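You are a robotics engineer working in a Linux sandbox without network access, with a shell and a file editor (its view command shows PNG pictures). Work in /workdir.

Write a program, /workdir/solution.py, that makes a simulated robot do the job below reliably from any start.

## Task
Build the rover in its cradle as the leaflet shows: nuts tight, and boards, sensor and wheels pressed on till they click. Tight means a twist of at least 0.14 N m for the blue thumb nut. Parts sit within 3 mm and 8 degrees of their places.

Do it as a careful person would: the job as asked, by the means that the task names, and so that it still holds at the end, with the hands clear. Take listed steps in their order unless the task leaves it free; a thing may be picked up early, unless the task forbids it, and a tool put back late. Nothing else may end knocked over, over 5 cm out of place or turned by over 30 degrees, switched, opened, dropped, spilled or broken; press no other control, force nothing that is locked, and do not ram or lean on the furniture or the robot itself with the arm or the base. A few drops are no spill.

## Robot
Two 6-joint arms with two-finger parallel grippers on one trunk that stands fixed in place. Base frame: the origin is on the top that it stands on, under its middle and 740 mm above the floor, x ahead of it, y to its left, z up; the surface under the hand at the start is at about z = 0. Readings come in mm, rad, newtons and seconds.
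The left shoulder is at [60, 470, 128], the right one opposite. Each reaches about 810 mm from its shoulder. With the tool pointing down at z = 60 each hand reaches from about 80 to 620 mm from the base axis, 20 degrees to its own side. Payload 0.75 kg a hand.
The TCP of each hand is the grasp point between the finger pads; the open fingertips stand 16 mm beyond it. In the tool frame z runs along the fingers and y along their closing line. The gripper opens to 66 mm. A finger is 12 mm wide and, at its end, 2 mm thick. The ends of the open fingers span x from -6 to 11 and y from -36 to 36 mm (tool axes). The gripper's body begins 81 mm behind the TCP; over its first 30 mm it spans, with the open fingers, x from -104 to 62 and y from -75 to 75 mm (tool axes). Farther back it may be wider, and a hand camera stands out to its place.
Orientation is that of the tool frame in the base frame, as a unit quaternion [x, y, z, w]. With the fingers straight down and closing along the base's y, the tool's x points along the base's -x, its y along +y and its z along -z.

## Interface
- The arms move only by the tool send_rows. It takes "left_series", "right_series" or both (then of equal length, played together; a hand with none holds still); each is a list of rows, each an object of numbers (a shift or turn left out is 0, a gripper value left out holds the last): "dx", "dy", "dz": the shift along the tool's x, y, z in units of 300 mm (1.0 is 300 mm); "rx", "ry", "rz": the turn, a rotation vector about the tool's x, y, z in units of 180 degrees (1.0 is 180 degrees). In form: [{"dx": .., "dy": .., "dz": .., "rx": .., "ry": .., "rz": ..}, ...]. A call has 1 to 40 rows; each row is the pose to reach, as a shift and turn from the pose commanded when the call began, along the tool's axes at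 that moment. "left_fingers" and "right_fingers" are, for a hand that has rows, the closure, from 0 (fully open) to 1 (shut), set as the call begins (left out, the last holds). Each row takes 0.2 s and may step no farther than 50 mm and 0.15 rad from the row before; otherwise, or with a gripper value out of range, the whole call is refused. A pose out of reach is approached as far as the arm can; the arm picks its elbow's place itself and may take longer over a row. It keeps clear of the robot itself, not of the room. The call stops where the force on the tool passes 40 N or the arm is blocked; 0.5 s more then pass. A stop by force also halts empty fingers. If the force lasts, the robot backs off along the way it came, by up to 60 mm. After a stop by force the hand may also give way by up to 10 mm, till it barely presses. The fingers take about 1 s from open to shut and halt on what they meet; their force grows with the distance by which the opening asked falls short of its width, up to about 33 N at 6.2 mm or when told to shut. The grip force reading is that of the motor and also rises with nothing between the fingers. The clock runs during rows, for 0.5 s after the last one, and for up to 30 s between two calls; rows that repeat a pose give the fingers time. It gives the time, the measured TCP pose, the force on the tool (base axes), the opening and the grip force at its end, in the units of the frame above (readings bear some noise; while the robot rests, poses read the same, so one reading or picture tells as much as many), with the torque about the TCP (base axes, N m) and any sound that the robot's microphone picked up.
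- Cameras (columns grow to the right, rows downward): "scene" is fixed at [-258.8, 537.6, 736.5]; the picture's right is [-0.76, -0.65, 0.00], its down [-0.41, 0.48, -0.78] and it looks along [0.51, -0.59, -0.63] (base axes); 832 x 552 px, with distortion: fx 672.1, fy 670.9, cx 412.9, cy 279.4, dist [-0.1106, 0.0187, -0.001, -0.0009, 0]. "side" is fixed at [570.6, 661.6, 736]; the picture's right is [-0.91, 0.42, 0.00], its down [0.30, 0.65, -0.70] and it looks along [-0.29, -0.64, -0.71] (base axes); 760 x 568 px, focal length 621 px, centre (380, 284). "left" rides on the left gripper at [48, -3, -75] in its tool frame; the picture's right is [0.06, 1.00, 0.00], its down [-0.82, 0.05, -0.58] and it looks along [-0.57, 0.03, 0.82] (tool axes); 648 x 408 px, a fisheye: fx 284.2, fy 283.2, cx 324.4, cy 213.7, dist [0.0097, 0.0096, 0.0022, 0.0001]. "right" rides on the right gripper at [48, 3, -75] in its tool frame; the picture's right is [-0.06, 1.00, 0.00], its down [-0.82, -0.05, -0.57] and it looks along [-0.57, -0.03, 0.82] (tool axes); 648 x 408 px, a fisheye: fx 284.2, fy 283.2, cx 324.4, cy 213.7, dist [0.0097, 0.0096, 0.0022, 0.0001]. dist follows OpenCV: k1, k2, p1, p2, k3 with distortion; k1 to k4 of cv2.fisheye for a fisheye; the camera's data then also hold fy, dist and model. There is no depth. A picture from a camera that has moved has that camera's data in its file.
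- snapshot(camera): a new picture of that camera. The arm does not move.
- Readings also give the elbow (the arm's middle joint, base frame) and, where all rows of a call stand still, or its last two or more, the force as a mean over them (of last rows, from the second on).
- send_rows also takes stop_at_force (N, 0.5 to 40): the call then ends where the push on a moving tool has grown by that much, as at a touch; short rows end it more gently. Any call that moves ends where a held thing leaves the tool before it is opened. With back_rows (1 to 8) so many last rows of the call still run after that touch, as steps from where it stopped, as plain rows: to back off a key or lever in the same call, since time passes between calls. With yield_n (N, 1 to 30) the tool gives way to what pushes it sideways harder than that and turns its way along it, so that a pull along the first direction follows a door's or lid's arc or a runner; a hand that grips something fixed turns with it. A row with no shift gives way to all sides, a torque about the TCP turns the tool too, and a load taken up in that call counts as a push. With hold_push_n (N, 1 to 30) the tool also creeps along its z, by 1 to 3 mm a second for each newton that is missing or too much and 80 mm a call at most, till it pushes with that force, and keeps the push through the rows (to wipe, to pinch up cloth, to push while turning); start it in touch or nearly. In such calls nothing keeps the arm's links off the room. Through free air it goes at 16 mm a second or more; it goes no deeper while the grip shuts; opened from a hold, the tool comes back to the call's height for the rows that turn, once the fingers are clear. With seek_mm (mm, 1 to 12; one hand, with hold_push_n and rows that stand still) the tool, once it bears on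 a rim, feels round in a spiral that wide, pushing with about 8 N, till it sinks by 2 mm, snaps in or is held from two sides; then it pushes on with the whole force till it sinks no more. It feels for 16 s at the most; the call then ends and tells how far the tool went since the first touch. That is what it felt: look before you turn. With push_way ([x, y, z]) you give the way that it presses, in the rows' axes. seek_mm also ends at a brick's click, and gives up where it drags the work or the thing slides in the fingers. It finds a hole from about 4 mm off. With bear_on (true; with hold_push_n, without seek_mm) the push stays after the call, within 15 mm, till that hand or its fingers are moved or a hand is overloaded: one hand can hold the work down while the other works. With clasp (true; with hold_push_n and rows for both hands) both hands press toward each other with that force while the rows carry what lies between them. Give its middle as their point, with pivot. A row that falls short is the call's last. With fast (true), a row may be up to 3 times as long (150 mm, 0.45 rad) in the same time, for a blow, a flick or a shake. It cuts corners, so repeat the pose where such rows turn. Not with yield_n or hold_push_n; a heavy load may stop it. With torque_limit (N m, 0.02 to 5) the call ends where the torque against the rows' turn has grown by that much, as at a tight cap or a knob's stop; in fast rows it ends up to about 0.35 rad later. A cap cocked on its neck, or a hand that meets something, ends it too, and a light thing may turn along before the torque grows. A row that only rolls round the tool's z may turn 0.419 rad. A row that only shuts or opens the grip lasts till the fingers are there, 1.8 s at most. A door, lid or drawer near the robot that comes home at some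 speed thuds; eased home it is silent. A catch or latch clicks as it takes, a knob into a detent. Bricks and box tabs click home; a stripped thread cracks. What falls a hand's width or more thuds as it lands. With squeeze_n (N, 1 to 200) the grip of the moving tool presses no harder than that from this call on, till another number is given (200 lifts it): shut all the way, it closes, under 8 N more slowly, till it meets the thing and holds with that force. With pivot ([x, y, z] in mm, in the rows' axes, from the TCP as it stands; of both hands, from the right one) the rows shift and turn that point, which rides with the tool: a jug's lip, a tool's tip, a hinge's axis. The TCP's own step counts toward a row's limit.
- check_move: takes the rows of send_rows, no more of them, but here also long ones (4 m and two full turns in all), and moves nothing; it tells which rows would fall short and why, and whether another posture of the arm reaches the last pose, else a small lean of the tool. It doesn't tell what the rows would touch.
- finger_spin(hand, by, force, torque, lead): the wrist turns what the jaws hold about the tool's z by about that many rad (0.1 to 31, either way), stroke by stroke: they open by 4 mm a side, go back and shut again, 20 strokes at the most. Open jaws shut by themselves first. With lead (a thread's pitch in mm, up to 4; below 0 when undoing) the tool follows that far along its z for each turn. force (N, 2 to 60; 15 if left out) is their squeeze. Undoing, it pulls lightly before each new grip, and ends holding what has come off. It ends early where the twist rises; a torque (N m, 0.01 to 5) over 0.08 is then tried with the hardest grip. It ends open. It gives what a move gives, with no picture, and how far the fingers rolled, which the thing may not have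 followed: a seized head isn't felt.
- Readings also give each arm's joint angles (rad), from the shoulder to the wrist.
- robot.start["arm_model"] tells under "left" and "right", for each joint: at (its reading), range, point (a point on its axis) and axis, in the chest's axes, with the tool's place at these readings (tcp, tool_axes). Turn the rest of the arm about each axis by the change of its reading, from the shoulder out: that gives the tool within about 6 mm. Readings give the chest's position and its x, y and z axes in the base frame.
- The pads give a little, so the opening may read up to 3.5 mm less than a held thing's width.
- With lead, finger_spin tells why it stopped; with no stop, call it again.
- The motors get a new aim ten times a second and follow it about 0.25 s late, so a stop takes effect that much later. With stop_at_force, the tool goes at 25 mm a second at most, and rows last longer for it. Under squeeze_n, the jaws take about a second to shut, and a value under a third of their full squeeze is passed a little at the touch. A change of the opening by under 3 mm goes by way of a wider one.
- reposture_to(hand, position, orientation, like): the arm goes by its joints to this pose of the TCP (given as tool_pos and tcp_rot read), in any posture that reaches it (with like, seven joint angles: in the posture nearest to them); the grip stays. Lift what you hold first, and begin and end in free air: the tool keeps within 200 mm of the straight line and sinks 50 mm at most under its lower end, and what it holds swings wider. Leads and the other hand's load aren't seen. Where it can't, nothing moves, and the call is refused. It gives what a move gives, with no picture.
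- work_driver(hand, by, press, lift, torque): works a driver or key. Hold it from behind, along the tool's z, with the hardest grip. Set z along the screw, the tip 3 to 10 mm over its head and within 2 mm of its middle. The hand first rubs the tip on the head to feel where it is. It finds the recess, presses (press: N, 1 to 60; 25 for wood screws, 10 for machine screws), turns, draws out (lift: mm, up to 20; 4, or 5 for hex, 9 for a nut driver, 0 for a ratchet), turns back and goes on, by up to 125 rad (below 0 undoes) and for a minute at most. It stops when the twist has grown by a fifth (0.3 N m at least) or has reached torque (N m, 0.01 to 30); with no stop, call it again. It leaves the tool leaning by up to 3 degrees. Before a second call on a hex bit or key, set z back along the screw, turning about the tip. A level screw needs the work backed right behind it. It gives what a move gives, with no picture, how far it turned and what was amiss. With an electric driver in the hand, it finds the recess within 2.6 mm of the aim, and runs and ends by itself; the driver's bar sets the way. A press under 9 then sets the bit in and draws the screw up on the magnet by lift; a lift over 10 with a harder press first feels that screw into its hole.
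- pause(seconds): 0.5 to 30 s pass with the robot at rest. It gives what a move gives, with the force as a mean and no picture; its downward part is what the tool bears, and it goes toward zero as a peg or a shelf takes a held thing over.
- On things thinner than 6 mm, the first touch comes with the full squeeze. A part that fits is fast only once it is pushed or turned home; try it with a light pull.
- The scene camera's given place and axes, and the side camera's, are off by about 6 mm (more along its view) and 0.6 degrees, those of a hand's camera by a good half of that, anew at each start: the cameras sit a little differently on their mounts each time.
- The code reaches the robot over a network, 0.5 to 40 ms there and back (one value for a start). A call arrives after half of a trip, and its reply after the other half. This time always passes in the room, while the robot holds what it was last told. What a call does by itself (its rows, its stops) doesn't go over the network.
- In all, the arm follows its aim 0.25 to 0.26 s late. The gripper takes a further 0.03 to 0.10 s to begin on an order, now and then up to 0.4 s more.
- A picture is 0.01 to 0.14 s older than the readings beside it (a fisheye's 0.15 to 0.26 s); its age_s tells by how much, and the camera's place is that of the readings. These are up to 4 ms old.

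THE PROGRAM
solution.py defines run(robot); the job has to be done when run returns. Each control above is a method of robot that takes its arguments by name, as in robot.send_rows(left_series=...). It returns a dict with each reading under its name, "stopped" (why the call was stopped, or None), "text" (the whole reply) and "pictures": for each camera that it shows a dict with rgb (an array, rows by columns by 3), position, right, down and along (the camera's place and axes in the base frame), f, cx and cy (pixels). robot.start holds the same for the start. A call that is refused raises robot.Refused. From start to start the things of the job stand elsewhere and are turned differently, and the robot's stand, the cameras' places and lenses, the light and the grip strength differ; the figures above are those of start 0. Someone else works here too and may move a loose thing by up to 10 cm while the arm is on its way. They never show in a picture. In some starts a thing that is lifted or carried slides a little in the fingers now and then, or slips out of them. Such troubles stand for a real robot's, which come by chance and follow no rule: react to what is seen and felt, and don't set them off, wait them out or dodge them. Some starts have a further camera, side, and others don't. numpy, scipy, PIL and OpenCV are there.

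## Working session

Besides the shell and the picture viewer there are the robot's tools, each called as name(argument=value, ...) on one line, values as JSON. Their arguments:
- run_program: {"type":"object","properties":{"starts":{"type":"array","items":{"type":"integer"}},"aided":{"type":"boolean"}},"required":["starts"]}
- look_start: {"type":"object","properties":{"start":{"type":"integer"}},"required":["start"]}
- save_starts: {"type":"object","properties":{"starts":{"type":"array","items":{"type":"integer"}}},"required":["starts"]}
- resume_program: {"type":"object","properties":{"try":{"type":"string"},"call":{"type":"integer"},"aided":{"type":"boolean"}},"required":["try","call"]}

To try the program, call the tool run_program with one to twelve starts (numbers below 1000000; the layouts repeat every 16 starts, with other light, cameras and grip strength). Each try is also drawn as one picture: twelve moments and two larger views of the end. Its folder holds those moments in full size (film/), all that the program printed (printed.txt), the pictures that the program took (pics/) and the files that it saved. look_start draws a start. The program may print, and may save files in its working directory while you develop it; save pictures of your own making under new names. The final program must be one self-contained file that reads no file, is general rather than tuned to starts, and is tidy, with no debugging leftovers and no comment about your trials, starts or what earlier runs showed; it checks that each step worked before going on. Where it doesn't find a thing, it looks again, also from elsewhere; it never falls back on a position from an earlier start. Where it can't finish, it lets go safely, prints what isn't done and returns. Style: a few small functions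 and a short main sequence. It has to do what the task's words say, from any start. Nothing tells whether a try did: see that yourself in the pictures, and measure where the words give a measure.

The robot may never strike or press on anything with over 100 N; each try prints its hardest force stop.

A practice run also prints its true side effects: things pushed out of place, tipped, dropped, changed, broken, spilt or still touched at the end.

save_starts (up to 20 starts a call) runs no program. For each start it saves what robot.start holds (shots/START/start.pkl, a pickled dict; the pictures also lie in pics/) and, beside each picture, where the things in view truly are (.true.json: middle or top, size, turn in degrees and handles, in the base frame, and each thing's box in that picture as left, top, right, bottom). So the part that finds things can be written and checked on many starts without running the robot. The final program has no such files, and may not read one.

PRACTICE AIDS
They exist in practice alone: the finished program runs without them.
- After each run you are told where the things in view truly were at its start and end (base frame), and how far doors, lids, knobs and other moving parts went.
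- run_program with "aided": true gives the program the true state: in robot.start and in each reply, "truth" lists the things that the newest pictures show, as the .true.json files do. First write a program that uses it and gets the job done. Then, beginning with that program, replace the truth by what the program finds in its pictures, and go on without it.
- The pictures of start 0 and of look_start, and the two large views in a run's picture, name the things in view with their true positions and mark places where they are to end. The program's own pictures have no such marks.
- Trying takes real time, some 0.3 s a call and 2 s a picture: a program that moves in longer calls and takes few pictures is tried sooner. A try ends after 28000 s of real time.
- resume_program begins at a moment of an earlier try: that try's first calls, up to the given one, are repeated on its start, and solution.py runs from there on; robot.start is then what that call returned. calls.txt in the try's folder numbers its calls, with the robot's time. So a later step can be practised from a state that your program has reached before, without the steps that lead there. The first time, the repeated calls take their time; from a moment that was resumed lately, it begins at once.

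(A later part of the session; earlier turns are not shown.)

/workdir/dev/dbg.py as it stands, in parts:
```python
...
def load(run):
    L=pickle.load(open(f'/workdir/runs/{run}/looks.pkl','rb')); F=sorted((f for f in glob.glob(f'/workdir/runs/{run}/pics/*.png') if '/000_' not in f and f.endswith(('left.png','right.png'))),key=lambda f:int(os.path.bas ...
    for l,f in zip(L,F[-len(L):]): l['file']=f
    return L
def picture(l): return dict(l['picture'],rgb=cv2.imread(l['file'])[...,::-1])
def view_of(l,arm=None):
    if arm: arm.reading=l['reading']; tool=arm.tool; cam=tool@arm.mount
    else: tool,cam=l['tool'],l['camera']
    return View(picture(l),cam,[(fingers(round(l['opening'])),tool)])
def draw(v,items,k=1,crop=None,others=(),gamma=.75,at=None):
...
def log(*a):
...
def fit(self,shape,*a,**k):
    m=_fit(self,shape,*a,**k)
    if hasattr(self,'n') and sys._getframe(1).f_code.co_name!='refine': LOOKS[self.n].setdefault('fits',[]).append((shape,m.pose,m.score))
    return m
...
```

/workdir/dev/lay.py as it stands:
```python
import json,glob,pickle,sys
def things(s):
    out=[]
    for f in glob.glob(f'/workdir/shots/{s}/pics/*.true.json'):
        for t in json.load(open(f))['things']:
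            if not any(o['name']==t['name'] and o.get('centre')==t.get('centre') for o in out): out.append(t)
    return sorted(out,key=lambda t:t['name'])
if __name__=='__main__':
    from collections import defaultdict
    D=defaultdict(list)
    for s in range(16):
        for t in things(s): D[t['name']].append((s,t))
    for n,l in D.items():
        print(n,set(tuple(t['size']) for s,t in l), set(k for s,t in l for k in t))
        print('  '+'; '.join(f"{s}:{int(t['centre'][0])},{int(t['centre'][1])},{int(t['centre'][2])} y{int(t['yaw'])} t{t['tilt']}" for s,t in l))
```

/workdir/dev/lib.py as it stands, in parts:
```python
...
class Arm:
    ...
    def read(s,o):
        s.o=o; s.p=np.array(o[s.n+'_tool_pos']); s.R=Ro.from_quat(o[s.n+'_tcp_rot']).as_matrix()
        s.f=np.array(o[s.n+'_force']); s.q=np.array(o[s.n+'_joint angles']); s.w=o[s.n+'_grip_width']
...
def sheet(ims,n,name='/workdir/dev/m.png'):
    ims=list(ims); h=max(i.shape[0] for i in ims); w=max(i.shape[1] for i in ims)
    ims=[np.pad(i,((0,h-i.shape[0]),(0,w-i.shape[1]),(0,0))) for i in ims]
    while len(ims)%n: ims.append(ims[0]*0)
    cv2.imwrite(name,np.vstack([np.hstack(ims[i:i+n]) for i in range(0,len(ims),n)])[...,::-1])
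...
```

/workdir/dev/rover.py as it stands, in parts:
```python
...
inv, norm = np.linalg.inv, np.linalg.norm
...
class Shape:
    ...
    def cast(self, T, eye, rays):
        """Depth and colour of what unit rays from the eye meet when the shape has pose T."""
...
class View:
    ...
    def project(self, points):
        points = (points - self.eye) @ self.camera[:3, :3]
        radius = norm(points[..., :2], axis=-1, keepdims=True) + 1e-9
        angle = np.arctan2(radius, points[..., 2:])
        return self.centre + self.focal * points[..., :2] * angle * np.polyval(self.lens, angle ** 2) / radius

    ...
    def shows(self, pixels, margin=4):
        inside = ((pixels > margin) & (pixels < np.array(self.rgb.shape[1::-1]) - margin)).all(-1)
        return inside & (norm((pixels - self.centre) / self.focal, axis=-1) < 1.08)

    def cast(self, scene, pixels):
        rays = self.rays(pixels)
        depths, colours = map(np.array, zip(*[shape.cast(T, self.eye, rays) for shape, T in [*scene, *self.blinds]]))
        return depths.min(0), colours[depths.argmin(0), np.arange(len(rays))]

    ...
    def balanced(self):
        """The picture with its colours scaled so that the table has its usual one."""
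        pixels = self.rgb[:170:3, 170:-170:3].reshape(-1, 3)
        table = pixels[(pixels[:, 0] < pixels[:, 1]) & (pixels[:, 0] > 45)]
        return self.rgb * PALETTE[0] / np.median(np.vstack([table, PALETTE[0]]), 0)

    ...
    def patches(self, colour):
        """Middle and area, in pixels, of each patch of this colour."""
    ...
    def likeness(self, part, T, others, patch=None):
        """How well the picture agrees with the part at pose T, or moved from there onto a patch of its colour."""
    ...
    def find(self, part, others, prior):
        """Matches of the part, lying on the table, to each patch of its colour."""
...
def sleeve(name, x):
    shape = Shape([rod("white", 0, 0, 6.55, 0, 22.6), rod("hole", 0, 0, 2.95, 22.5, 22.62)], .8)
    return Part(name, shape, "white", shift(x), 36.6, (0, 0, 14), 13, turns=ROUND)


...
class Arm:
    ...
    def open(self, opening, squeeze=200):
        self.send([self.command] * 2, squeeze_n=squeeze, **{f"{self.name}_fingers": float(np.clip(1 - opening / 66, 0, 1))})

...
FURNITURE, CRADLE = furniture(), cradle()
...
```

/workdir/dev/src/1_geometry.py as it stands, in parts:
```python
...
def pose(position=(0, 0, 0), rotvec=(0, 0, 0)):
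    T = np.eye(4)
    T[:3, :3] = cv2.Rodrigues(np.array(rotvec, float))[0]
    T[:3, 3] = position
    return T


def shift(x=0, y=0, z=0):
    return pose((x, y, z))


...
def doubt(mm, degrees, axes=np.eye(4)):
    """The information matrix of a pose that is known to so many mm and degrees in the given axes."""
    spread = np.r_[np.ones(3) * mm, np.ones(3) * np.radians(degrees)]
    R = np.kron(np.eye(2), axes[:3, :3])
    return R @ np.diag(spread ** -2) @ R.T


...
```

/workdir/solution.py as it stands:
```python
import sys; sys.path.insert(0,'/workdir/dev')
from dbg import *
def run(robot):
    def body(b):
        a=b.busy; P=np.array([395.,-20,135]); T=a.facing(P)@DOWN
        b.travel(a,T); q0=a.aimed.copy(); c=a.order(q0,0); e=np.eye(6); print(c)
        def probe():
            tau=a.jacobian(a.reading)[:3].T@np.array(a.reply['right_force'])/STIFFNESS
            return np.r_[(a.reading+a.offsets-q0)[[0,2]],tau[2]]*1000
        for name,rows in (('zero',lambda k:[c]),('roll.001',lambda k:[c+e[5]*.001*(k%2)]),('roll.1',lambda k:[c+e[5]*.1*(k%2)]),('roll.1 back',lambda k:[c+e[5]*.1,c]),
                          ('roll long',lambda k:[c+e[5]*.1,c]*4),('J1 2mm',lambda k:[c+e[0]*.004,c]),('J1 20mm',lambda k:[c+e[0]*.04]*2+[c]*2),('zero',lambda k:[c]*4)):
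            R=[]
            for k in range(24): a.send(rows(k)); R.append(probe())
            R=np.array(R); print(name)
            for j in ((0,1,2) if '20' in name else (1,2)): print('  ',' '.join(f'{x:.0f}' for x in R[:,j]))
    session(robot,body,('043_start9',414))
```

```bash
cd /workdir && cat dev/src/5_bench.py dev/src/6_plan.py
```

```text
# ---------------------------------------------------------------- the bench

TRAVEL_HEIGHT = 140
FURNITURE, CRADLE = furniture(), cradle()
SURVEY = [(210, 55), (210, 110), (210, 5), (440, 15), (470, 52), (450, 88)]    # distance and bearing from a shoulder
CALIBRATION = [(420, -35), (300, -15, 0, 30), (260, -15, 90), (240, -30, 160), (260, 0, 20), (260, -15, -90),
               (300, -15, -20, -30), (250, -30)]


def calibrate(arms, sightings):
    """Set the arms' joint offsets and camera mounts so that all sightings of the chassis agree. Gives its pose."""
    mounts, (_, _, first, _) = [arm.mount for arm in arms], sightings[0]
    yaw = np.arctan2(first.pose[1, 0], first.pose[0, 0])
    weights = [np.linalg.cholesky(inv(inv(match.information) + inv(doubt(.8, .25)))).T for _, _, match, _ in sightings]
    spread = np.tile(np.repeat([.05, .05, .6, .006], 3), 2)

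    def adopt(x):
        for arm, mount, own in zip(arms, mounts, x[3:].reshape(2, 12)):
            arm.offsets, arm.mount = own[:6], pose(own[6:9], own[9:]) @ mount
        return pose((*first.pose[:2, 3] + x[:2], PLATE_HEIGHT), (0, 0, yaw + x[2]))

    def errors(x):
        plate = adopt(x)
        return np.concatenate([x[3:] / spread] + [
            weight @ difference(arm.forward(reading + arm.offsets) @ arm.mount @ inv(camera) @ match.pose, plate)
            for (arm, reading, match, camera), weight in zip(sightings, weights)])

    solution = least_squares(errors, np.zeros(27), loss="soft_l1", x_scale="jac")
    if np.median(abs(solution.fun)) > 1.5:
        raise Setback("the views of the chassis do not agree")
    return adopt(solution.x)


class Bench:
    """What is known of the work place, and the ways to move about in it."""

    def __init__(self, robot, parts):
        self.robot, self.loose = robot, list(parts)
        self.rover, self.leaflet = chassis(), leaflet()
        self.arms = [Arm(robot, side) for side in SIDES]
        self.busy, self.plate, self.overview = None, None, []

    def things(self, but=None):
        return [(FURNITURE, np.eye(4))] + [(part.shape, part.pose) for part in (self.rover, self.leaflet, *self.loose)
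                                           if part.pose is not None and part is not but]

    def add(self, part):
        """Count a part to the rover from now on."""
        self.loose.remove(part)
        self.rover.shape = self.rover.shape.joined(part.shape, part.seat @ shift(z=-THREAD * (part.fastening == "thread")))

    def nearest(self, T):
        return min(self.arms, key=lambda arm: norm(arm.shoulder - T[:3, 3]))

    def clearance(self, points, but=None, most=60):
        cradles = [] if self.plate is None else [(CRADLE, self.plate)]
        return min(points[:, 2].min() + 2, *(shape.gap(T, points, most) for shape, T in cradles + self.things(but)))

    def room(self, arm, route, most=30):
        """The least clearance of the hand and its load along a route through joint angles."""
        points = np.vstack(hand_points(66))[::3]
        if arm.part:
            points = np.vstack([points, apply(arm.hold, arm.part.shape.points[::5])])
        return min(self.clearance(apply(arm.forward(q), points), arm.part, most)
                   for a, b in zip(route, route[1:]) for q in np.linspace(a, b, 2 + int(abs(a - b).max() / .1))[1:])

    def travel(self, arm, T):
        """Take the tool up, across and down to T, with the other arm out of the way."""
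        if self.busy not in (arm, None):
            self.park(self.busy)
        self.busy = arm
        rise, fall = (shift(z=max(TRAVEL_HEIGHT - U[2, 3], 0)) @ U for U in (arm.aim, T))
        first, last = arm.inverse(rise), arm.inverse(fall)
        routes = [first, last], [first, *[np.r_[q[0], -.35, 1.95, 0, 1.54, q[5]] for q in (first, last)], last]
        rooms = [self.room(arm, route) for route in routes]
        pace = 1 if max(rooms) >= 30 else 30
        arm.move(arm.line(rise) + [q for angles in routes[np.argmax(rooms)][1:] for q in arm.leg(angles, pace)] +
                 arm.leg(last, 2) + arm.line(T))

    def park(self, arm):
        self.travel(arm, shift(300, arm.side * 420, 220) @ DOWN)
        self.busy = None

    def look_from(self, arm, poses):
        """A view from the first of the tool poses that is safe, or else from where the hand is."""
        for angles in map(arm.inverse, poses):
            if arm.allows(angles) and self.room(arm, [angles] * 2, 60) >= 60:
                self.travel(arm, arm.forward(angles))
                break
        return arm.look()

    def look_at(self, arm, point, roll=0):
        stands = (310, 5), (310, -5), (330, -15), (380, -25), (420, -35)
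        return self.look_from(arm, [arm.gaze(point, *stand, roll) for stand in stands])

    def views(self, askew=0):
        for arm, (distance, bearing) in product(self.arms, SURVEY):
            point = apply(pose(arm.shoulder) @ turn(z=-arm.side * (bearing + askew)), (distance, 0, -arm.shoulder[2]))
            yield self.look_at(arm, point, 4 * askew)

    def prepare(self):
        """Find the chassis, and calibrate both arms on it."""
        for arm in self.arms:
            arm.restart(self.robot.start)
            self.park(arm)
            arm.find_fingers()
        matches = (best(view.find(self.rover, (), doubt(20, 5))) for askew in (0, 15) for view in self.views(askew))
        found = next((match.pose for match in matches if match.score > .5), None)
        if found is None:
            raise Setback("the chassis was not found")
        sightings = []
        for arm, stand in product(self.arms, CALIBRATION):
            view = self.look_from(arm, [arm.gaze(found[:3, 3], *stand)])
            match = best(view.find(self.rover, (), doubt(20, 5)))
            if match.score > .5:
                sightings.append((arm, arm.reading, match, view.camera))
        self.plate = self.rover.pose = calibrate(self.arms, sightings)
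        for arm in self.arms:
            arm.aimed = arm.aimed + arm.offsets

    def survey(self):
        """Find the leaflet and the loose parts."""
        self.overview = views = list(self.views())
        places = [shift(x, y) for x in range(300, 700, 20) for y in range(-300, 301, 30)]
        self.leaflet.pose = best(view.refine(self.leaflet, [view.likeness(self.leaflet, T, ()) for T in places], (),
                                             doubt((20, 20, 1), (.2, .2, 5))) for view in views[4::6]).pose
        self.spot(self.loose, views)

    def spot(self, parts, views):
        """Give each of the parts the best match in the views that no other part has."""
        others = self.things()
        matches = [(match, part) for part in parts for view in views
                   for match in view.find(part, others, doubt((8, 8, 1 + part.tilt), (part.tilt, part.tilt, 10)))
                   if match.score > .4]
        for match, part in sorted(matches, key=lambda pair: -pair[0].score):
            taken = any(norm((other.pose - match.pose)[:2, 3]) < 20 for other in self.loose if other.pose is not None)
            side = apply(inv(self.plate), match.pose[:3, 3])[1] * part.seat[1, 3]
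            if part.pose is None and not taken and (side >= 0 or len(parts) == 1):
                part.pose = match.pose
                if (self.plate @ part.seat)[:3, 2] @ part.pose[:3, 2] < -.5:
                    part.pose = part.pose @ shift(z=19.2) @ turn(y=180)

    def search(self, part):
        """Find a part anew: where it was, around there, or anywhere on the table."""
        last, part.pose = part.pose, None
        if last is not None:
            views = [self.look_at(self.nearest(last), last[:3, 3] * (1, 1, 0), roll) for roll in (-60, 60)]
            match = best(view.refine(part, [Match(last, 1)], self.things(), doubt((4, 4, 1.5), 2)) for view in views)
            if match.score > .7:
                part.pose = match.pose
            else:
                self.spot([part], views)
        for askew in (0, 15, -15):
            if part.pose is None:
                self.spot([part], list(self.views(askew)))
        if part.pose is None:
            raise Setback("it is nowhere to be seen")


# ---------------------------------------------------------------- planning

WIDE, NARROW = 14, 6    # how much the fingers open to take a part, and to leave it


@dataclass
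class Hold:
    """An arm's grip (the tool's pose in the part's frame) on a part that has a certain pose."""
    arm: Arm
    grip: np.ndarray
    pose: np.ndarray
    cost: float

    @cached_property
    def allowed(self):
        return self.arm.may_reach(self.pose @ self.grip)


def total(route):
    return sum(hold.cost for hold in route)


def awkwardness(bench, arm, part, T, slack):
    """How unwelcome it is to hold the part with the tool at T, and to open the fingers by the slack there."""
    slant, raised = np.degrees(np.arccos(np.clip(-T[2, 2], -1, 1))), shift(z=part.travel) @ T
    if slant > 56:
        return np.inf
    angles = arm.inverse(raised)
    lean = np.degrees(norm(difference(arm.forward(angles), raised)[3:]))
    if lean > 3 or not arm.allows(angles) or not arm.allows(arm.inverse(T)):
        return np.inf
    (shut, body), (spread, _) = (hand_points(min(round(part.width) + more, 66)) for more in (0, slack))
    near = bench.clearance(apply(T, np.vstack([shut, spread])), part, 12)
    far = min(bench.clearance(apply(shift(z=lift) @ T, body), part, 40) for lift in (0, 60, 120))
    if near < -1 or far < 5:
        return np.inf
    return (slant / 12) ** 2 + 2 * lean + 30 / (near + 2) + 120 / far + (angles[2] - .19) ** -2 + (angles[5] / 2.8) ** 8


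def holds(bench, part, T, takes, slack=WIDE):
    """For each take (an arm and a grip), the possible holds at all poses of the part that are like T, the best first."""
    likes = [T @ turn(z=angle) for angle in part.turns]
    groups = [[Hold(arm, grip, like, awkwardness(bench, arm, part, like @ grip, slack)) for like in likes] for arm, grip in takes]
    return [sorted((hold for hold in group if hold.cost < np.inf), key=lambda hold: hold.cost) for group in groups]


def carries(sources, targets):
    """The pairs of holds that share a take, the best first."""
    return sorted(([start, ends[0]] for starts, ends in zip(sources, targets) if ends for start in starts), key=total)


def free_spots(bench, part):
    """Places on the table with room for the part, nearest to both arms first."""
    size = norm(part.shape.points[:, :2], axis=1).max() + 20
    disc = np.vstack([np.c_[arc(0, 0, radius), np.zeros(24)] for radius in np.arange(size, 0, -8)])
    spots = [(x, y) for x in range(100, 460, 40) for y in range(-340, 341, 40)
             if bench.clearance(disc + (x, y, 10), part) > 10 and any(view.bare(disc + (x, y, 0)) for view in bench.overview)]
    return sorted(spots, key=lambda spot: max(norm(arm.shoulder[:2] - spot) for arm in bench.arms))


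def resting_place(bench, arm):
    """A pose in which the arm can lay down what it holds."""
    part = arm.part
    stops = [shift(*spot) @ turn(z=yaw) @ part.rests[0] for spot in free_spots(bench, part)[:20] for yaw in range(0, 360, 90)]
    options = [hold for stop in stops for hold in holds(bench, part, stop, [(arm, inv(arm.hold))])[0]]
    if not options:
        raise Setback("there is no place to lay it down")
    return min(options, key=lambda hold: hold.cost).pose


def relays(bench, part, takes, targets):
    """Routes by way of a free place, to which a grip that leans aside will do."""
    rough = holds(bench, part, part.pose, product(bench.arms, part.grips(range(-30, 31, 10))))
    sources = sorted(chain(*rough), key=lambda hold: hold.cost)
    sources = list(islice((hold for hold in sources if hold.allowed), 4))
    spots = free_spots(bench, part)
    for spot, yaw in product(spots[:4] + spots[4::8], range(0, 360 // len(part.turns), 45)):
        stop = shift(*spot) @ turn(z=yaw) @ part.rests[0]
        there = carries([[hold] for hold in sources], holds(bench, part, stop, [(hold.arm, hold.grip) for hold in sources]))
        if there:
            yield from (there[0] + onward for onward in carries(holds(bench, part, stop, takes), targets)[:1])


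def plan(bench, part):
    """The holds that bring the part to its seat: two, or four by way of a free place."""
    for arm in bench.arms:
        arm.open(part.width + WIDE)
    takes = list(product(bench.arms, part.grips()))
    targets = holds(bench, part, bench.plate @ part.seat, takes, NARROW)
    direct = carries(holds(bench, part, part.pose, takes), targets)
    routes = list(islice((route for route in direct if route[0].allowed), 1))
    if not routes or total(routes[0]) > 45:
        routes += relays(bench, part, takes, targets)
    if not routes:
        raise Setback("no arm can bring it to its place")
    return min(routes, key=total)
```

```bash
cd /workdir && cat dev/src/7_skills.py; cat dev/dbg.py dev/whole.py dev/rep.sh dev/build.sh dev/ed.py
```

```text
# ---------------------------------------------------------------- handling

def sight(bench, arm, part, widest):
    """Place a loose part by a new picture from close by."""
    view, others = arm.look(), bench.things(part)
    match = view.fit(part.shape, part.pose, doubt((3, 3, 1), (1, 1, 3)), others, widest)
    if match.score < .45:
        raise Setback("it is not where it was")
    part.pose = match.pose


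def straddle(bench, arm, part, grip):
    """Line the open fingers up over the part by sight, and lower them around it."""
    bias, over, way = np.zeros(6), grip @ shift(z=-15), (part.pose @ grip)[:3, 2]
    for _ in range(4):
        arm.approach(moved(part.pose @ over, bias), way)
        sight(bench, arm, part, 8)
        bias += (difference(arm.aim, arm.tool) - bias) * .5
        error = difference(inv(part.pose @ over) @ arm.tool, np.eye(4))
        log("pick", error, bias)
        if norm(error[:2]) < 1.3 and norm(error[3:]) < .03:
            break
    arm.move(arm.line(arm.aim @ shift(z=15 - error[2]), 3))
    arm.level((part.pose @ grip)[2, 3])


def grasp(bench, arm, part, grip):
    bench.travel(arm, part.pose @ grip @ shift(z=-60))
    sight(bench, arm, part, 16)
    straddle(bench, arm, part, grip)
    arm.open(0)
    log("closed", difference(arm.tool, part.pose @ grip), arm.opening, arm.reply[arm.name + "_gripper_force"])
    if abs(arm.opening - part.width + 1.5) > 4:
        raise Setback("the fingers missed it")


def pick(bench, arm, part, grip):
    grasp(bench, arm, part, grip)
    slip = difference(inv(arm.tool) @ part.pose, inv(grip)) * (1, 0, 1, 0, 1, 0)
    arm.part, arm.hold = part, moved(inv(grip), slip)
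    arm.first_hold = arm.hold
    arm.move(arm.line(shift(z=part.travel + 3) @ arm.aim, 4) + arm.line(arm.aim @ shift(z=-40), 8))


def measure(bench, arm):
    """Place the held part and the rover by one new picture. Gives the part's pose in its seat's frame."""
    part = arm.part
    for _ in range(2):
        view = arm.look()
        held = view.fit(part.shape, arm.tool @ arm.first_hold, doubt((1.5, .7, 1), (1, 2, 1), arm.tool), bench.things(part),
                        start=arm.tool @ arm.hold)
        part.pose = held.pose
        rover = best(view.fit(bench.rover.shape, bench.plate, doubt((2, 2, .7), (.2, .2, .7)), bench.things(bench.rover),
                              widest, bench.rover.pose) for widest in (8, 24))
        miss = difference(inv(rover.pose @ part.seat) @ held.pose, np.eye(4))
        log("miss", miss, held.score, rover.score, difference(inv(arm.tool) @ held.pose, arm.first_hold))
        if min(held.score, rover.score) > .35:
            bench.rover.pose, arm.hold = rover.pose, inv(arm.tool) @ held.pose
            return miss
        arm.move([])
    raise Setback("it has moved in the fingers" if held.score < rover.score else "the rover is not where it was")


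def proud(part, miss):
    """How far the highest corner of a part stands out of its seat."""
    return miss[2] + abs(part.shape.points[:, 1::-1] @ (miss[3], -miss[4])).max()


def centring(bench, part, miss):
    """A small force towards the middle of the seat."""
    return -(bench.plate @ part.seat)[:3, :2] @ np.clip(1.5 * miss[:2], -3, 3)


def insert(bench, arm, way):
    """Line the held part up before its seat by sight, and start it in."""
    part = arm.part

    def mouth():
        return bench.rover.pose @ part.seat @ shift(z=part.travel - 1) @ inv(arm.hold)

    bench.travel(arm, pose(-18 * way) @ mouth())
    measure(bench, arm)
    path = arm.jacobian(arm.aimed)[:3] @ arm.nudge(way)
    drift, bias, arm.sounds = path @ (bench.plate @ part.seat)[:3, :2], np.zeros(6), ""
    for attempt in range(14):
        arm.approach(moved(pose(-path * (4 if attempt else 7)) @ mouth(), bias), way)
        miss = measure(bench, arm)
        bias = np.clip(bias + (difference(arm.aim, arm.tool) - bias) * max(1 / (1.5 + attempt), .3), -6, 6)
        swing = abs(miss[5]) * part.shape.radii.max() / 2 / len(part.turns)
        if norm(miss[:2] + drift * (miss[2] - part.travel + 1)) + swing < .6 + .08 * attempt:
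            arm.move(arm.leg(arm.aimed + arm.nudge(way) * (miss[2] - part.travel + 3.5), 6))
            log("dipped")
            miss = measure(bench, arm)
            if miss[2] > part.travel - 2 and not part.crown:
                arm.press(way, 3, .018, centring(bench, part, miss))
                log("shaken")
                miss = measure(bench, arm)
            if miss[2] < part.travel - 2 or arm.sounds:
                return miss
    raise Setback("it does not go in")


def lower(bench, arm, way, miss):
    """Slide a part the rest of the way into its seat, shaking it where it sticks."""
    part = arm.part
    for force in (3, 3, 5, 3, 8, 12):
        last = np.inf
        while 4 < miss[2] < last - 1:
            arm.move(arm.line(pose(way * min(miss[2] - 1, 8)) @ arm.aim, 2))
            last, miss = miss[2], measure(bench, arm)
        arm.press(way, force, .015, centring(bench, part, miss))
        log("pressed")
        miss = measure(bench, arm)
        if miss[2] < 1.2 and proud(part, miss) < 2:
            return
    raise Setback("it does not go all the way in")


def regrip(bench, arm, nut, squeeze):
    """Take a nut on its stud so that the wrist turns about its axis."""
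    for attempt in range(4):
        sight(bench, arm, nut, 16)
        nut.pose = pose(nut.pose[:3, 3], (0, 0, np.arctan2(-arm.aim[1, 0], -arm.aim[0, 0])))
        ideal = arm.forward(arm.inverse(nut.pose @ shift(z=20) @ DOWN @ shift(-1.5), .38))
        error = difference(inv(ideal) @ arm.tool, np.eye(4))
        log("regrip", error, nut.pose[:3, 3])
        if norm(error[:3] * (1, .6, .15)) < 1.5 + .3 * attempt and norm(error[3:5]) < .04:
            break
        straddle(bench, arm, nut, inv(nut.pose) @ ideal)
    arm.level(ideal[2, 3])
    arm.ease()
    arm.open(0, squeeze)


def stroke(bench, arm, nut, angle, squeeze, limit):
    """Turn a nut by the angle with a new grip. Tells whether the torque reading reached the limit before that."""
    arm.move(arm.roll(-angle / 2))
    regrip(bench, arm, nut, squeeze)
    held, seen = arm.opening, []
    for torque in arm.twists(angle / 2, 5):
        log(seen.append(round(100 * torque)))
        if torque > limit or arm.opening < held - 1.2:
            break
    log("twist", limit, seen, held, arm.opening)
    arm.ease()
    arm.open(nut.width + 11)
    return torque > limit


def tighten(bench, nut):
    arm = bench.nearest(nut.pose)
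    bench.travel(arm, arm.facing(nut.pose[:3, 3]) @ shift(z=50) @ DOWN)
    arm.open(nut.width + 11)
    friction = np.mean(list(arm.twists(2, 0)))
    for _ in range(14):
        if stroke(bench, arm, nut, 5.4, 20, friction + .09) and all(
                stroke(bench, arm, nut, 1.4, 200, friction + TIGHT + .05) for _ in range(2)):
            arm.rise(35)
            return confirm(bench, nut, THREAD)
    raise Setback("it does not come tight")


def release(arm):
    arm.open(arm.opening + NARROW + 1)
    arm.part = None
    arm.rise(35)


def thumb(bench, arm, part):
    """Press on a part with the shut fingertips until it clicks."""
    arm.open(0)
    sight(bench, arm, part, 8)
    arm.approach(pose(apply(part.pose, part.crown) + 3 * Z - apply(arm.tool, FINGERTIP)) @ arm.aim, -Z)
    arm.click(-Z)
    arm.rise(35)


def set_down(bench, arm, T):
    bench.travel(arm, shift(z=15) @ T @ inv(arm.hold))
    arm.move(arm.line(shift(z=(T - arm.tool @ arm.hold)[2, 3] - 4) @ arm.aim, 2))
    arm.ease()
    arm.part.pose = arm.tool @ arm.hold
    release(arm)


def fetch(bench, part):
    """Get the part into a hand that can bring it to its seat, and give that arm."""
    for _ in range(4):
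        source, target, *further = plan(bench, part)
        log(part.name, source.arm.name, source.cost, target.cost, len(further), source.pose[:3, 3], rotvec(source.grip @ DOWN) * 57.3)
        part.pose = source.pose
        pick(bench, source.arm, part, source.grip)
        if not further:
            part.seat = inv(bench.plate) @ target.pose
            return source.arm
        set_down(bench, source.arm, target.pose)
    raise Setback("no arm gets a hold that suits its place")


def confirm(bench, part, sunk=0):
    """See that a part sits in its place."""
    arm, place = bench.busy, part.seat @ shift(z=-sunk)
    arm.open(66)
    view = arm.look()
    rover = view.fit(bench.rover.shape.joined(part.shape, place), bench.rover.pose, doubt(2, .3), (), 8)
    match = view.fit(part.shape, rover.pose @ place, doubt((1.5, 1.5, .8), 2), bench.things(part), 12)
    miss = difference(inv(rover.pose @ place) @ match.pose, np.eye(4))
    log("placed", miss, match.score, rover.score)
    if match.score < .45 or norm(miss[:2]) > 2.5 or proud(part, miss) > 3.5:
        raise Setback("it does not sit in its place")


def mount(bench, part):
    """Bring a part to its seat, and press it on if it is one that clicks."""
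    arm = fetch(bench, part)
    log("SAVE")
    way = -(bench.plate @ part.seat)[:3, 2]
    miss = insert(bench, arm, way)
    if part.fastening != "click":
        lower(bench, arm, way, miss)
        release(arm)
        return confirm(bench, part)
    if not part.crown:
        arm.click(way)
    release(arm)
    if part.crown and not arm.sounds:
        thumb(bench, arm, part)
    if "snap" not in arm.sounds or "pop" in arm.sounds and not part.crown:
        raise Setback("it did not click")


def press_beneath(bench, part):
    """Take the board that has come loose beneath a part by its sides, and press it on anew."""
    takes = product(bench.arms, part.grips())
    hold = min(chain(*holds(bench, part, bench.plate @ part.seat, takes)), key=lambda hold: hold.cost)
    hold.arm.open(66)
    grasp(bench, hold.arm, part, shift(z=-11) @ hold.grip)
    hold.arm.sounds = ""
    hold.arm.click(-Z)
    release(hold.arm)
    if "snap" not in hold.arm.sounds:
        raise Setback("the board beneath it did not click")


def let_go(bench):
    """Get the working hand free and clear, laying down what it holds."""
    arm = bench.busy
    if arm:
        arm.settle()
        if arm.part and arm.opening > arm.part.width - 5:
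            arm.move(arm.line(pose(15 * (bench.plate @ arm.part.seat)[:3, 2]) @ arm.aim, 3))
            set_down(bench, arm, resting_place(bench, arm))
        else:
            release(arm)


def persist(step, bench, part):
    """Do a step with a part, looking for the part anew after each setback."""
    for attempt in range(5):
        try:
            if attempt or part.pose is None:
                let_go(bench)
                bench.search(part)
            return step(bench, part)
        except (Setback, bench.robot.Refused) as setback:
            print(f"The {part.name}: {setback}.")
            log("SETBACK")
    raise Setback(f"the {part.name} could not be mounted")


def run(robot):
    bench = Bench(robot, kit())
    log("BENCH", bench)
    try:
        bench.prepare()
        bench.survey()
        log("SAVE")
        for part in list(bench.loose):
            persist(mount, bench, part)
            if part.fastening == "thread":
                persist(tighten, bench, part)
            if part.crown and "pop" in bench.busy.sounds:
                persist(press_beneath, bench, part)
            bench.add(part)
            log("SAVE", "done")
        print("The rover is built.")
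    except (Setback, robot.Refused) as setback:
        print(f"Gave up: {setback}. Not done: {', '.join(part.name for part in bench.loose)}.")
    with suppress(Setback, robot.Refused):
        let_go(bench)
        bench.park(bench.busy or bench.arms[0])
import os,sys,time,pickle
os.environ['OMP_NUM_THREADS']='1'; os.environ['OPENBLAS_NUM_THREADS']='1'
import rover
from rover import *
np.set_printoptions(suppress=True,precision=2,linewidth=200)
LOOKS=[]; 
_look=Arm.look
def look(self):
    v=_look(self); v.n=len(LOOKS)
    LOOKS.append(dict(hand=self.name,reading=self.reading,opening=self.opening,camera=v.camera,tool=self.tool,call=self.robot.n,truth=self.robot.truth,picture={k:x for k,x in v.picture.items() if k!='rgb'}))
    return v
Arm.look=look
class Spy:
    def __init__(s,r): s.r=r; s.start=r.start; s.Refused=r.Refused; s.n=0; s.truth=r.start.get('truth'); s.t=0
    def __getattr__(s,name):
        def f(**k):
            o=getattr(s.r,name)(**k); s.n+=1; s.truth=o.get('truth') or s.truth; s.t=o.get('time_s',s.t)
            extra={k:v for k,v in o.items() if not k.startswith(('left_','right_','chest','text','time_s','pictures','truth','stops so','stopped in')) and 'allow a turn' not in k and v is not None}
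            if extra and name not in('snapshot','check_move'): print('  !',s.n,name,extra)
            return o
        return f
import glob,json
from lib import sheet,up
def load(run):
    L=pickle.load(open(f'/workdir/runs/{run}/looks.pkl','rb')); F=sorted((f for f in glob.glob(f'/workdir/runs/{run}/pics/*.png') if '/000_' not in f and f.endswith(('left.png','right.png'))),key=lambda f:int(os.path.basename(f).split('_')[0]))
    for l,f in zip(L,F[-len(L):]): l['file']=f
    return L
def picture(l): return dict(l['picture'],rgb=cv2.imread(l['file'])[...,::-1])
def view_of(l,arm=None):
    if arm: arm.reading=l['reading']; tool=arm.tool; cam=tool@arm.mount
    else: tool,cam=l['tool'],l['camera']
    return View(picture(l),cam,[(fingers(round(l['opening'])),tool)])
def draw(v,items,k=1,crop=None,others=(),gamma=.75,at=None):
    im=up((255*(v.picture['rgb']/255)**gamma).astype('uint8'),k); allp=[]
    for i,(sh,T) in enumerate(items):
        w,px,n,st=v.outline(sh,T,[x for j,x in enumerate(items) if j!=i]+list(others))
        if not len(w): continue
        off,cl=v.edge_offsets(px,n,st,2); allp.append(px)
        for p,o,c in zip(px,off,cl): cv2.circle(im,tuple(int(round(16*((x+.5)*k-.5))) for x in p),8,(0,255,0) if abs(o)<1 and c>.2 else (255,0,255),-1,cv2.LINE_AA,4)
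    if crop:
        c=at if at is not None else (allp[0].min(0)+allp[0].max(0))/2 if allp else v.centre
        im=cv2.getRectSubPix(im,(int(crop[0]*k),int(crop[1]*k)),(float(round(c[0]*k))+.5,float(round(c[1]*k))+.5))
    return im
import lay
def offline(run,first=12):
    L=load(run); arms=[Arm(None,s) for s in SIDES]; A={a.name:a for a in arms}; S=[]
    for a in arms:
        ms=[]
        for l in [l for l in L if l['hand']==a.name][:3]:
            v=view_of(l,a); v.blinds=[]; m=v.fit(fingers(66),a.tool,doubt(4,.35),(),24); m.pose=inv(m.pose)@v.camera; ms.append(m)
        a.mount=best(ms).pose; print(a.name,[(round(float(m.score),2),inv(m.pose)[:3,3].round(1).tolist()) for m in ms])
    for l in L[first:]:
        a=A[l['hand']]; v=view_of(l,a); m=best(v.find(chassis(),(),doubt(20,5)))
        print(round(m.score,2),end=' ')
        if m.score>.5: S.append((a,l['reading'],m,v.camera))
    C=calibrate(arms,S); print('\nchassis',C[:3,3],rotvec(C)[2]*57.3,[np.degrees(a.offsets) for a in arms])
    r=np.array([difference(a.forward(q+a.offsets)@a.mount@inv(c)@m.pose,C) for a,q,m,c in S])*[1,1,1,57,57,57]; print('res',r.std(0),[inv(a.mount)[:3,3] for a in arms])
    return L,A,C
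STATE={}
def fmt(x):
    if isinstance(x,np.ndarray):
        if x.shape==(6,): x=x*[1,1,1,57.3,57.3,57.3]
        return '['+' '.join(f'{v:.1f}' for v in x.ravel())+']'
    return f'{x:.2f}' if isinstance(x,float) else str(x)
def log(*a):
    if a[0] is None: return
    if not isinstance(a[0],str): a=('',*a)
    if a[0]=='BENCH': STATE['b']=a[1]; return
    b=STATE.get('b'); r=b.robot if b else None
    if a[0]=='SETBACK' and r.truth: print('   truth',[(t['name'][-8:],*map(int,t['centre']),t['tilt']) for t in r.truth])
    if a[0] in ('SAVE','SETBACK') and r:
        for o in (b,*b.arms): o.robot=None
        pickle.dump(b,open(f'state{r.n}.pkl','wb'))
        for o in (b,*b.arms): o.robot=r
    print(f'{r.n}/{len(LOOKS)-1}' if r else '',*map(fmt,a),*([f't={r.t:.0f}'] if a[0]=='SAVE' else []))
rover.log=log
_fit=View.fit
def fit(self,shape,*a,**k):
    m=_fit(self,shape,*a,**k)
    if hasattr(self,'n') and sys._getframe(1).f_code.co_name!='refine': LOOKS[self.n].setdefault('fits',[]).append((shape,m.pose,m.score))
    return m
View.fit=fit
def session(robot,body,state=None):
    sys.stdout=open("log.txt","w",buffering=1); robot=Spy(robot); t=time.time()
    if state:
        b=pickle.load(open(f'/workdir/runs/{state[0]}/state{state[1]}.pkl','rb')); robot.n=state[1]
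        for o in (b,*b.arms): o.robot=robot
    else: b=Bench(robot,kit())
    STATE['b']=b
    try: body(b)
    except Exception:
        import traceback; traceback.print_exc(file=sys.stdout,limit=-3)
    finally: pickle.dump(TRACE,open('trace.pkl','wb')); pickle.dump(LOOKS,open('looks.pkl','wb')); print('real',round(time.time()-t),'cpu',round(time.process_time()))
def show(run,idx,k=1,crop=None,n=3,lines=True):
    L=load(run); ims=[]
    for i in idx:
        v=view_of(L[i]); last={id(s):(s,T) for s,T,_ in sorted(L[i].get('fits',[]),key=lambda f:f[2])}
        im=np.ascontiguousarray(draw(v,list(last.values()) if lines else [],k,crop,at=v.centre-[0,35])); cv2.putText(im,str(i),(3,14),0,.5,(255,255,0)); ims.append(im)
    sheet(ims,n)

def _getstate(v): return dict(picture=v.picture,camera=v.camera,blinds=v.blinds)
def _setstate(v,d): v.__init__(d['picture'],d['camera'],d['blinds'])
View.__getstate__=_getstate; View.__setstate__=_setstate
def whole(robot): session(robot,lambda b: rover.run(b.robot))
def onward(robot,state,first=None):
    def body(b):
        if first: first(b)
        for p in list(b.loose): persist(b,p)
    session(robot,body,state)
TRACE=[]
_take=Arm.take
def take(self,reply):
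    _take(self,reply)
    if self.robot is not None and hasattr(self.robot,'n'):
        TRACE.append(dict(n=self.robot.n,hand=self.name,reading=self.reading,aimed=getattr(self,'aimed',None),offsets=self.offsets,tool=self.tool,opening=self.opening,force=reply[self.name+'_force'],torque=reply[self.name+'_torque'],grip=reply[self.name+'_gripper_force'],by=[sys._getframe(k).f_code.co_name for k in (1,2,3,4)]))
Arm.take=take
def trace(run,a,b):
    for t in pickle.load(open(f'/workdir/runs/{run}/trace.pkl','rb')):
        if a<=t['n']<=b: print(t['n'],t['hand'][0],fmt(t['tool'][:3,3]),((t['reading']+t['offsets']-t['aimed'])*1000).round().astype(int),t['opening'],t['force'],'<'.join(t['by'][1:]))
import sys; sys.path.insert(0,'/workdir/dev')
from dbg import *
def run(robot): whole(robot)
#!/bin/sh
# short report of a batch
for d in /workdir/runs/$1_start*; do echo "== $(basename $d) done $(grep -c "SAVE done" $d/log.txt) $(grep SAVE $d/log.txt | tail -1 | sed "s,.* ,,") $(tail -1 $d/log.txt)"; grep -E "^The |^Gave|Error|  ! " $d/log.txt | grep -vE "'heard': 'snap'}|torque" | cut -c1-${2:-150} | uniq -c | head -${3:-8}; done
#!/bin/sh
cd /workdir/dev; cat src/*.py > rover.py
python3 chk.py rover.py | grep -v "cast"
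import os
def sub(p,*pairs):
    p='/workdir/dev/src/'+[f for f in os.listdir('/workdir/dev/src') if f.startswith(str(p))][0]; s=open(p).read()
    for a,b in zip(pairs[::2],pairs[1::2]):
        assert s.count(a)==1,(a,s.count(a)); s=s.replace(a,b)
    open(p,'w').write(s); os.system('/workdir/dev/build.sh')
def between(p,a,b,new):
    p='/workdir/dev/src/'+[f for f in os.listdir('/workdir/dev/src') if f.startswith(str(p))][0]; s=open(p).read()
    i=s.index(a); j=s.index(b,i+1) if b else len(s)
    open(p,'w').write(s[:i]+new+s[j:]); os.system('/workdir/dev/build.sh')
```

```bash
cd /workdir && cat > dev/final.py <<'EOF'
import re
s=open('/workdir/dev/rover.py').read()
s=''.join(l for l in s.splitlines(True) if not l.strip().startswith('log('))
s=s.replace("held, seen = arm.opening, []","held = arm.opening")
assert 'log(' not in s.replace('np.log(','')
compile(s,'solution.py','exec')
open('/workdir/solution.py','w').write(s); print(len(s.splitlines()),'lines')
EOF
cd dev && python3 - <<'EOF'
from dbg import *
L=load('050_start18')
print(len(L))
print(open('/workdir/runs/050_start18/log.txt').read()[-2500:])
for i,l in enumerate(L):
    v=view_of(l); p=v.project(np.array([57,114,11.]))
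    if v.shows(p) and norm(v.eye-[57,114,11])<560: print(i,l['hand'],p.round(),round(norm(v.eye-[57,114,11])),v.cast([(FURNITURE,np.eye(4))],p[None])[0])
EOF
```

```text
261
b nut', 416, -154, 7, 0), ('er board', 180, -169, 5, 0), ('r shield', 373, -301, 10, 0), ('e sensor', 400, -63, 14, 0), (' chassis', 288, 41, 45, 0), (' leaflet', 606, 46, 133, 0)]
289/116 SETBACK
The rear sleeve: it is nowhere to be seen.
   truth [('ar motor', 327, 90, 45, 90), ('r sleeve', 242, 41, 45, 0), ('ar motor', 327, -9, 45, 90), ('r sleeve', 57, 114, 11, 0), ('ery pack', 300, 40, 43, 0), ('ver deck', 427, 375, 15, 8), ('er wheel', 340, 235, 27, 90), ('humb nut', 124, -257, 7, 0), ('er wheel', 340, -155, 27, 90), ('humb nut', 416, -154, 7, 0), ('er board', 180, -169, 5, 0), ('r shield', 373, -301, 10, 0), ('e sensor', 400, -63, 14, 0), (' chassis', 288, 41, 45, 0), (' leaflet', 606, 46, 133, 0)]
370/152 SETBACK
The rear sleeve: it is nowhere to be seen.
   truth [('ar motor', 327, 90, 45, 90), ('r sleeve', 242, 41, 45, 0), ('ar motor', 327, -9, 45, 90), ('r sleeve', 57, 114, 11, 0), ('ery pack', 300, 40, 43, 0), ('ver deck', 427, 375, 15, 8), ('er wheel', 340, 235, 27, 90), ('humb nut', 124, -257, 7, 0), ('er wheel', 340, -155, 27, 90), ('humb nut', 416, -154, 7, 0), ('er board', 180, -169, 5, 0), ('r shield', 373, -301, 10, 0), ('e sensor', 400, -63, 14, 0), (' chassis', 288, 41, 45, 0), (' leaflet', 606, 46, 133, 0)]
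451/188 SETBACK
The rear sleeve: it is nowhere to be seen.
   truth [('ar motor', 327, 90, 45, 90), ('r sleeve', 242, 41, 45, 0), ('ar motor', 327, -9, 45, 90), ('r sleeve', 57, 114, 11, 0), ('ery pack', 300, 40, 43, 0), ('ver deck', 427, 375, 15, 8), ('er wheel', 340, 235, 27, 90), ('humb nut', 124, -257, 7, 0), ('er wheel', 340, -155, 27, 90), ('humb nut', 416, -154, 7, 0), ('er board', 180, -169, 5, 0), ('r shield', 373, -301, 10, 0), ('e sensor', 400, -63, 14, 0), (' chassis', 288, 41, 45, 0), (' leaflet', 606, 46, 133, 0)]
532/224 SETBACK
The rear sleeve: it is nowhere to be seen.
   truth [('ar motor', 327, 90, 45, 90), ('r sleeve', 242, 41, 45, 0), ('ar motor', 327, -9, 45, 90), ('r sleeve', 57, 114, 11, 0), ('ery pack', 300, 40, 43, 0), ('ver deck', 427, 375, 15, 8), ('er wheel', 340, 235, 27, 90), ('humb nut', 124, -257, 7, 0), ('er wheel', 340, -155, 27, 90), ('humb nut', 416, -154, 7, 0), ('er board', 180, -169, 5, 0), ('r shield', 373, -301, 10, 0), ('e sensor', 400, -63, 14, 0), (' chassis', 288, 41, 45, 0), (' leaflet', 606, 46, 133, 0)]
613/260 SETBACK
Gave up: the rear sleeve could not be mounted. Not done: rear sleeve, deck, front nut, rear nut, sensor, controller, shield, right wheel, left wheel.
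real 1055 cpu 62

3 right [229. 333.] 540 [inf]
6 right [588. 132.] 468 [inf]
7 right [351. 209.] 411 [inf]
8 left [154. 193.] 389 [73.5]
9 right [477. 110.] 494 [inf]
10 right [455.  72.] 471 [inf]
11 right [350. 282.] 423 [inf]
12 right [159. 226.] 378 [73.15]
13 right [512. 177.] 393 [60.6]
16 right [546. 105.] 358 [inf]
17 left [180.  17.] 366 [inf]
20 left [513. 272.] 322 [55.67]
22 left [168. 257.] 379 [82.36]
23 left [170.   6.] 394 [inf]
25 right [527. 283.] 559 [55.9]
26 right [230. 331.] 540 [inf]
29 right [589. 131.] 469 [inf]
30 right [349. 207.] 411 [inf]
31 left [153. 191.] 389 [73.9]
32 left [407. 234.] 371 [inf]
36 left [305.  51.] 280 [inf]
37 right [538. 142.] 214 [inf]
38 right [591. 171.] 186 [inf]
81 right [525. 281.] 557 [56.33]
82 right [229. 332.] 540 [inf]
85 right [587. 131.] 466 [inf]
86 right [350. 208.] 411 [inf]
87 left [155. 192.] 388 [49.21]
88 left [406. 232.] 370 [49.73]
92 left [303.  52.] 279 [inf]
93 right [235. 334.] 543 [inf]
97 right [374. 280.] 434 [inf]
98 right [217.  94.] 439 [inf]
99 left [160.  94.] 325 [inf]
100 left [330. 278.] 418 [inf]
104 left [409. 167.] 357 [inf]
106 right [519. 276.] 506 [57.85]
110 right [500.  45.] 327 [inf]
111 left [232. 283.] 461 [76.72]
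112 left [436. 185.] 338 [52.02]
115 left [ 90. 198.] 523 [55.6]
116 left [193. 156.] 352 [inf]
117 right [527. 284.] 560 [55.95]
118 right [230. 331.] 540 [inf]
121 right [589. 132.] 468 [inf]
122 right [348. 208.] 412 [inf]
123 left [156. 192.] 388 [49.14]
124 left [407. 234.] 372 [60.05]
128 left [303.  50.] 279 [inf]
129 right [234. 333.] 543 [inf]
133 right [376. 280.] 433 [inf]
134 right [218.  94.] 439 [inf]
135 left [160.  93.] 326 [inf]
136 left [331. 278.] 418 [inf]
140 left [410. 166.] 356 [inf]
142 right [519. 275.] 505 [57.86]
146 right [500.  45.] 326 [inf]
147 left [231. 283.] 461 [inf]
148 left [435. 182.] 338 [52.99]
151 left [ 91. 199.] 522 [55.08]
152 left [190. 155.] 354 [inf]
153 right [528. 285.] 558 [55.83]
154 right [230. 331.] 540 [inf]
157 right [589. 132.] 468 [inf]
158 right [350. 206.] 411 [inf]
159 left [155. 191.] 388 [52.42]
160 left [406. 234.] 369 [69.12]
164 left [305.  50.] 279 [inf]
165 right [236. 334.] 543 [inf]
169 right [376. 280.] 432 [inf]
170 right [218.  93.] 439 [inf]
171 left [160.  93.] 325 [inf]
172 left [333. 279.] 418 [inf]
176 left [409. 167.] 357 [inf]
178 right [518. 275.] 506 [57.9]
182 right [500.  46.] 327 [inf]
183 left [233. 284.] 461 [inf]
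184 left [434. 184.] 338 [77.22]
187 left [ 92. 200.] 522 [54.73]
188 left [192. 154.] 353 [inf]
189 right [527. 285.] 559 [55.87]
190 right [230. 330.] 540 [inf]
193 right [589. 130.] 469 [inf]
194 right [349. 208.] 411 [inf]
195 left [154. 191.] 387 [58.93]
196 left [408. 231.] 371 [77.12]
200 left [305.  51.] 278 [inf]
201 right [236. 335.] 542 [inf]
205 right [375. 280.] 432 [inf]
206 right [217.  92.] 437 [inf]
207 left [158.  94.] 327 [inf]
208 left [332. 279.] 419 [inf]
212 left [409. 166.] 358 [91.79]
214 right [520. 274.] 506 [57.35]
218 right [498.  46.] 326 [inf]
219 left [231. 283.] 461 [inf]
220 left [434. 185.] 337 [76.07]
223 left [ 92. 199.] 523 [54.93]
224 left [190. 155.] 355 [inf]
225 right [526. 283.] 560 [56.1]
226 right [230. 331.] 541 [inf]
229 right [588. 131.] 469 [inf]
230 right [349. 207.] 411 [inf]
231 left [154. 191.] 388 [68.15]
232 left [407. 233.] 371 [86.48]
236 left [303.  50.] 279 [inf]
237 right [235. 334.] 542 [inf]
241 right [377. 281.] 434 [inf]
242 right [217.  93.] 438 [inf]
243 left [157.  94.] 325 [inf]
244 left [331. 279.] 419 [inf]
248 left [410. 166.] 358 [91.76]
250 right [521. 275.] 504 [57.32]
254 right [499.  46.] 328 [inf]
255 left [232. 283.] 462 [inf]
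256 left [435. 184.] 338 [77.27]
259 left [ 91. 199.] 524 [55.12]
260 left [191. 154.] 354 [inf]
```

```bash
cd /workdir/dev && python3 - <<'EOF'
from dbg import *
L=load('050_start18')
ims=[]
p=sleeve('a',0)
for i in (30,32,36,37):
    v=view_of(L[i]); px=v.project(np.array([57,114,11.]))
    im=np.ascontiguousarray(v.picture['rgb']).copy(); cv2.circle(im,tuple(px.astype(int)),25,(255,0,0)); ims.append(im)
    print(i,px,[(c.round(),a) for c,a in v.patches('white') if norm(c-px)<40],[(m.score,m.pose[:3,3]) for m in v.find(p,[(FURNITURE,np.eye(4))],doubt((8,8,1.5),(.5,.5,10))) if m.pose is not None], v.balanced[int(px[1]),int(px[0])])
sheet(ims,2)
EOF
```

```text
30 [348.72 207.12] [(array([352., 208.]), np.int64(93))] [(np.float64(0.7170417308807373), array([187.73, -79.19,  -0.98]))] [94.02 91.25 82.97]
32 [407.04 233.56] [(array([406., 238.]), np.int64(78))] [] [83.08 84.55 78.55]
36 [304.59  51.18] [(array([300.,  53.]), np.int64(140))] [] [218.69 216.62 199.99]
37 [537.96 142.17] [(array([544., 138.]), np.int64(387))] [(np.float64(0.5260343484857615), array([ 53.5 , 115.62,  -0.58]))] [ 99.62 100.29  93.87]
```

View /workdir/dev/m.png

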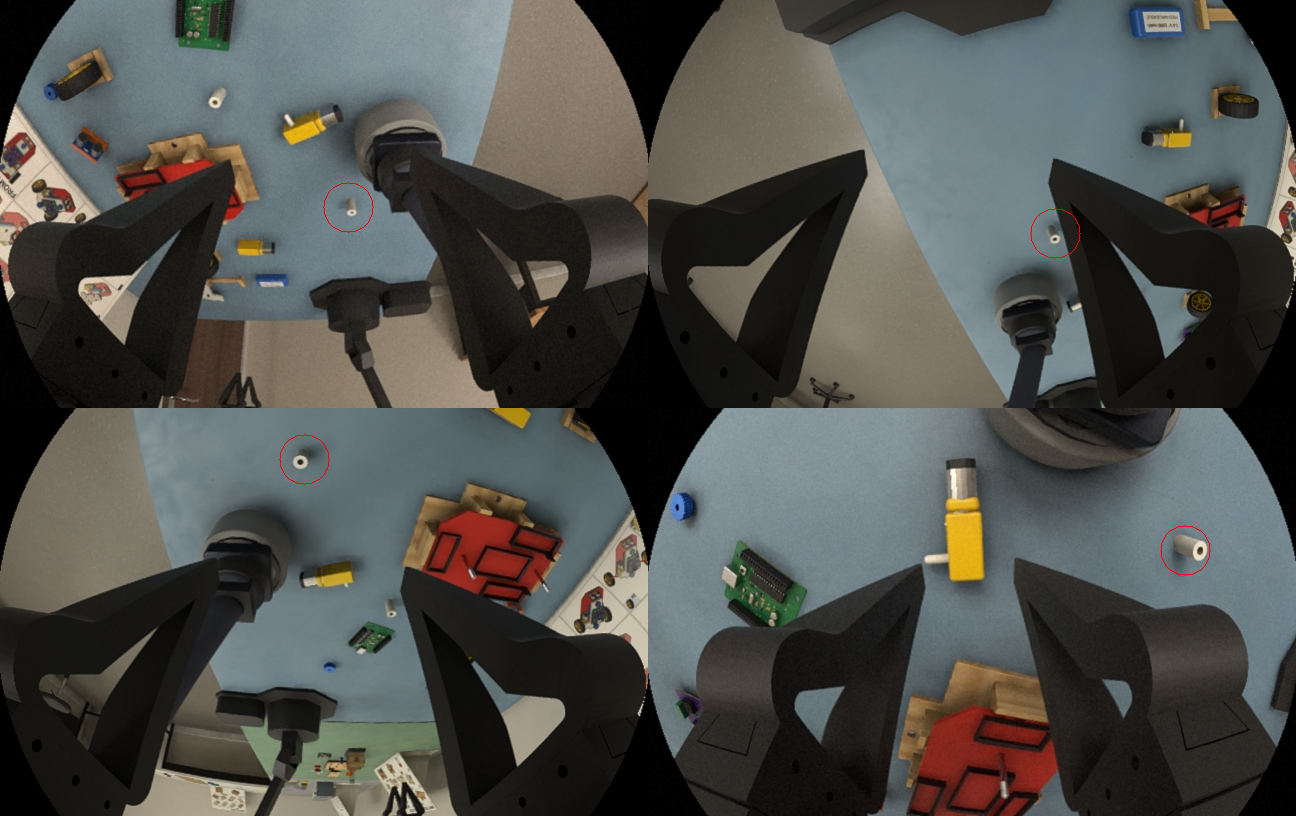

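```bash
cd /workdir/dev && python3 - <<'EOF'
from dbg import *
L=load('050_start18')
ims=[]
p=sleeve('a',0)
for i in (30,32,36,37,98,99,104,110,116):
    v=view_of(L[i]); px=v.project(np.array([57,114,11.]))
    T=shift(57,114)
    for c,a in v.patches('white'):
        if norm(c-px)<40:
            g=v.likeness(p,T,(),(c,a)); m=v.fit(p.shape,g.pose,doubt((8,8,1.5),(.5,.5,10)),(),5); 
            print(i,c.round(),a,round(g.score,2),g.pose[:3,3],round(m.score,2),m.pose[:3,3],round(v.likeness(p,m.pose,()).score,2))
            ims.append(draw(v,[(p.shape,m.pose)],6,(50,50),at=px))
sheet(ims,5)
EOF
```

```text
30 [352. 208.] 93 0.37 [ 52.8  116.57   0.  ] 0.82 [ 53.97 113.13  -0.45] 0.38
32 [406. 238.] 78 0.2 [ 54.52 108.03   0.  ] 0.59 [ 53.73 114.49  -0.43] 0.29
36 [300.  53.] 140 0.24 [ 52.83 112.09   0.  ] 0.62 [ 53.52 114.73  -0.61] 0.44
37 [544. 138.] 387 0.38 [ 52.44 117.49   0.  ] 0.86 [ 53.5  115.62  -0.58] 0.57
98 [217.  98.] 75 0.36 [ 52.23 118.01   0.  ] 0.73 [ 53.58 114.    -0.38] 0.42
99 [156.  92.] 120 0.13 [ 52.89 109.89   0.  ] 0.69 [ 53.18 114.37  -0.37] 0.42
104 [407. 167.] 109 0.23 [ 55.81 111.85   0.  ] 0.73 [ 53.73 114.51  -0.23] 0.43
110 [504.  42.] 147 0.21 [ 50.94 117.96   0.  ] 0.87 [ 52.59 115.32  -0.51] 0.47
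116 [187. 161.] 71 0.14 [ 45.78 115.87   0.  ] 0.36 [ 43.98 116.21  -0.01] 0.18
```

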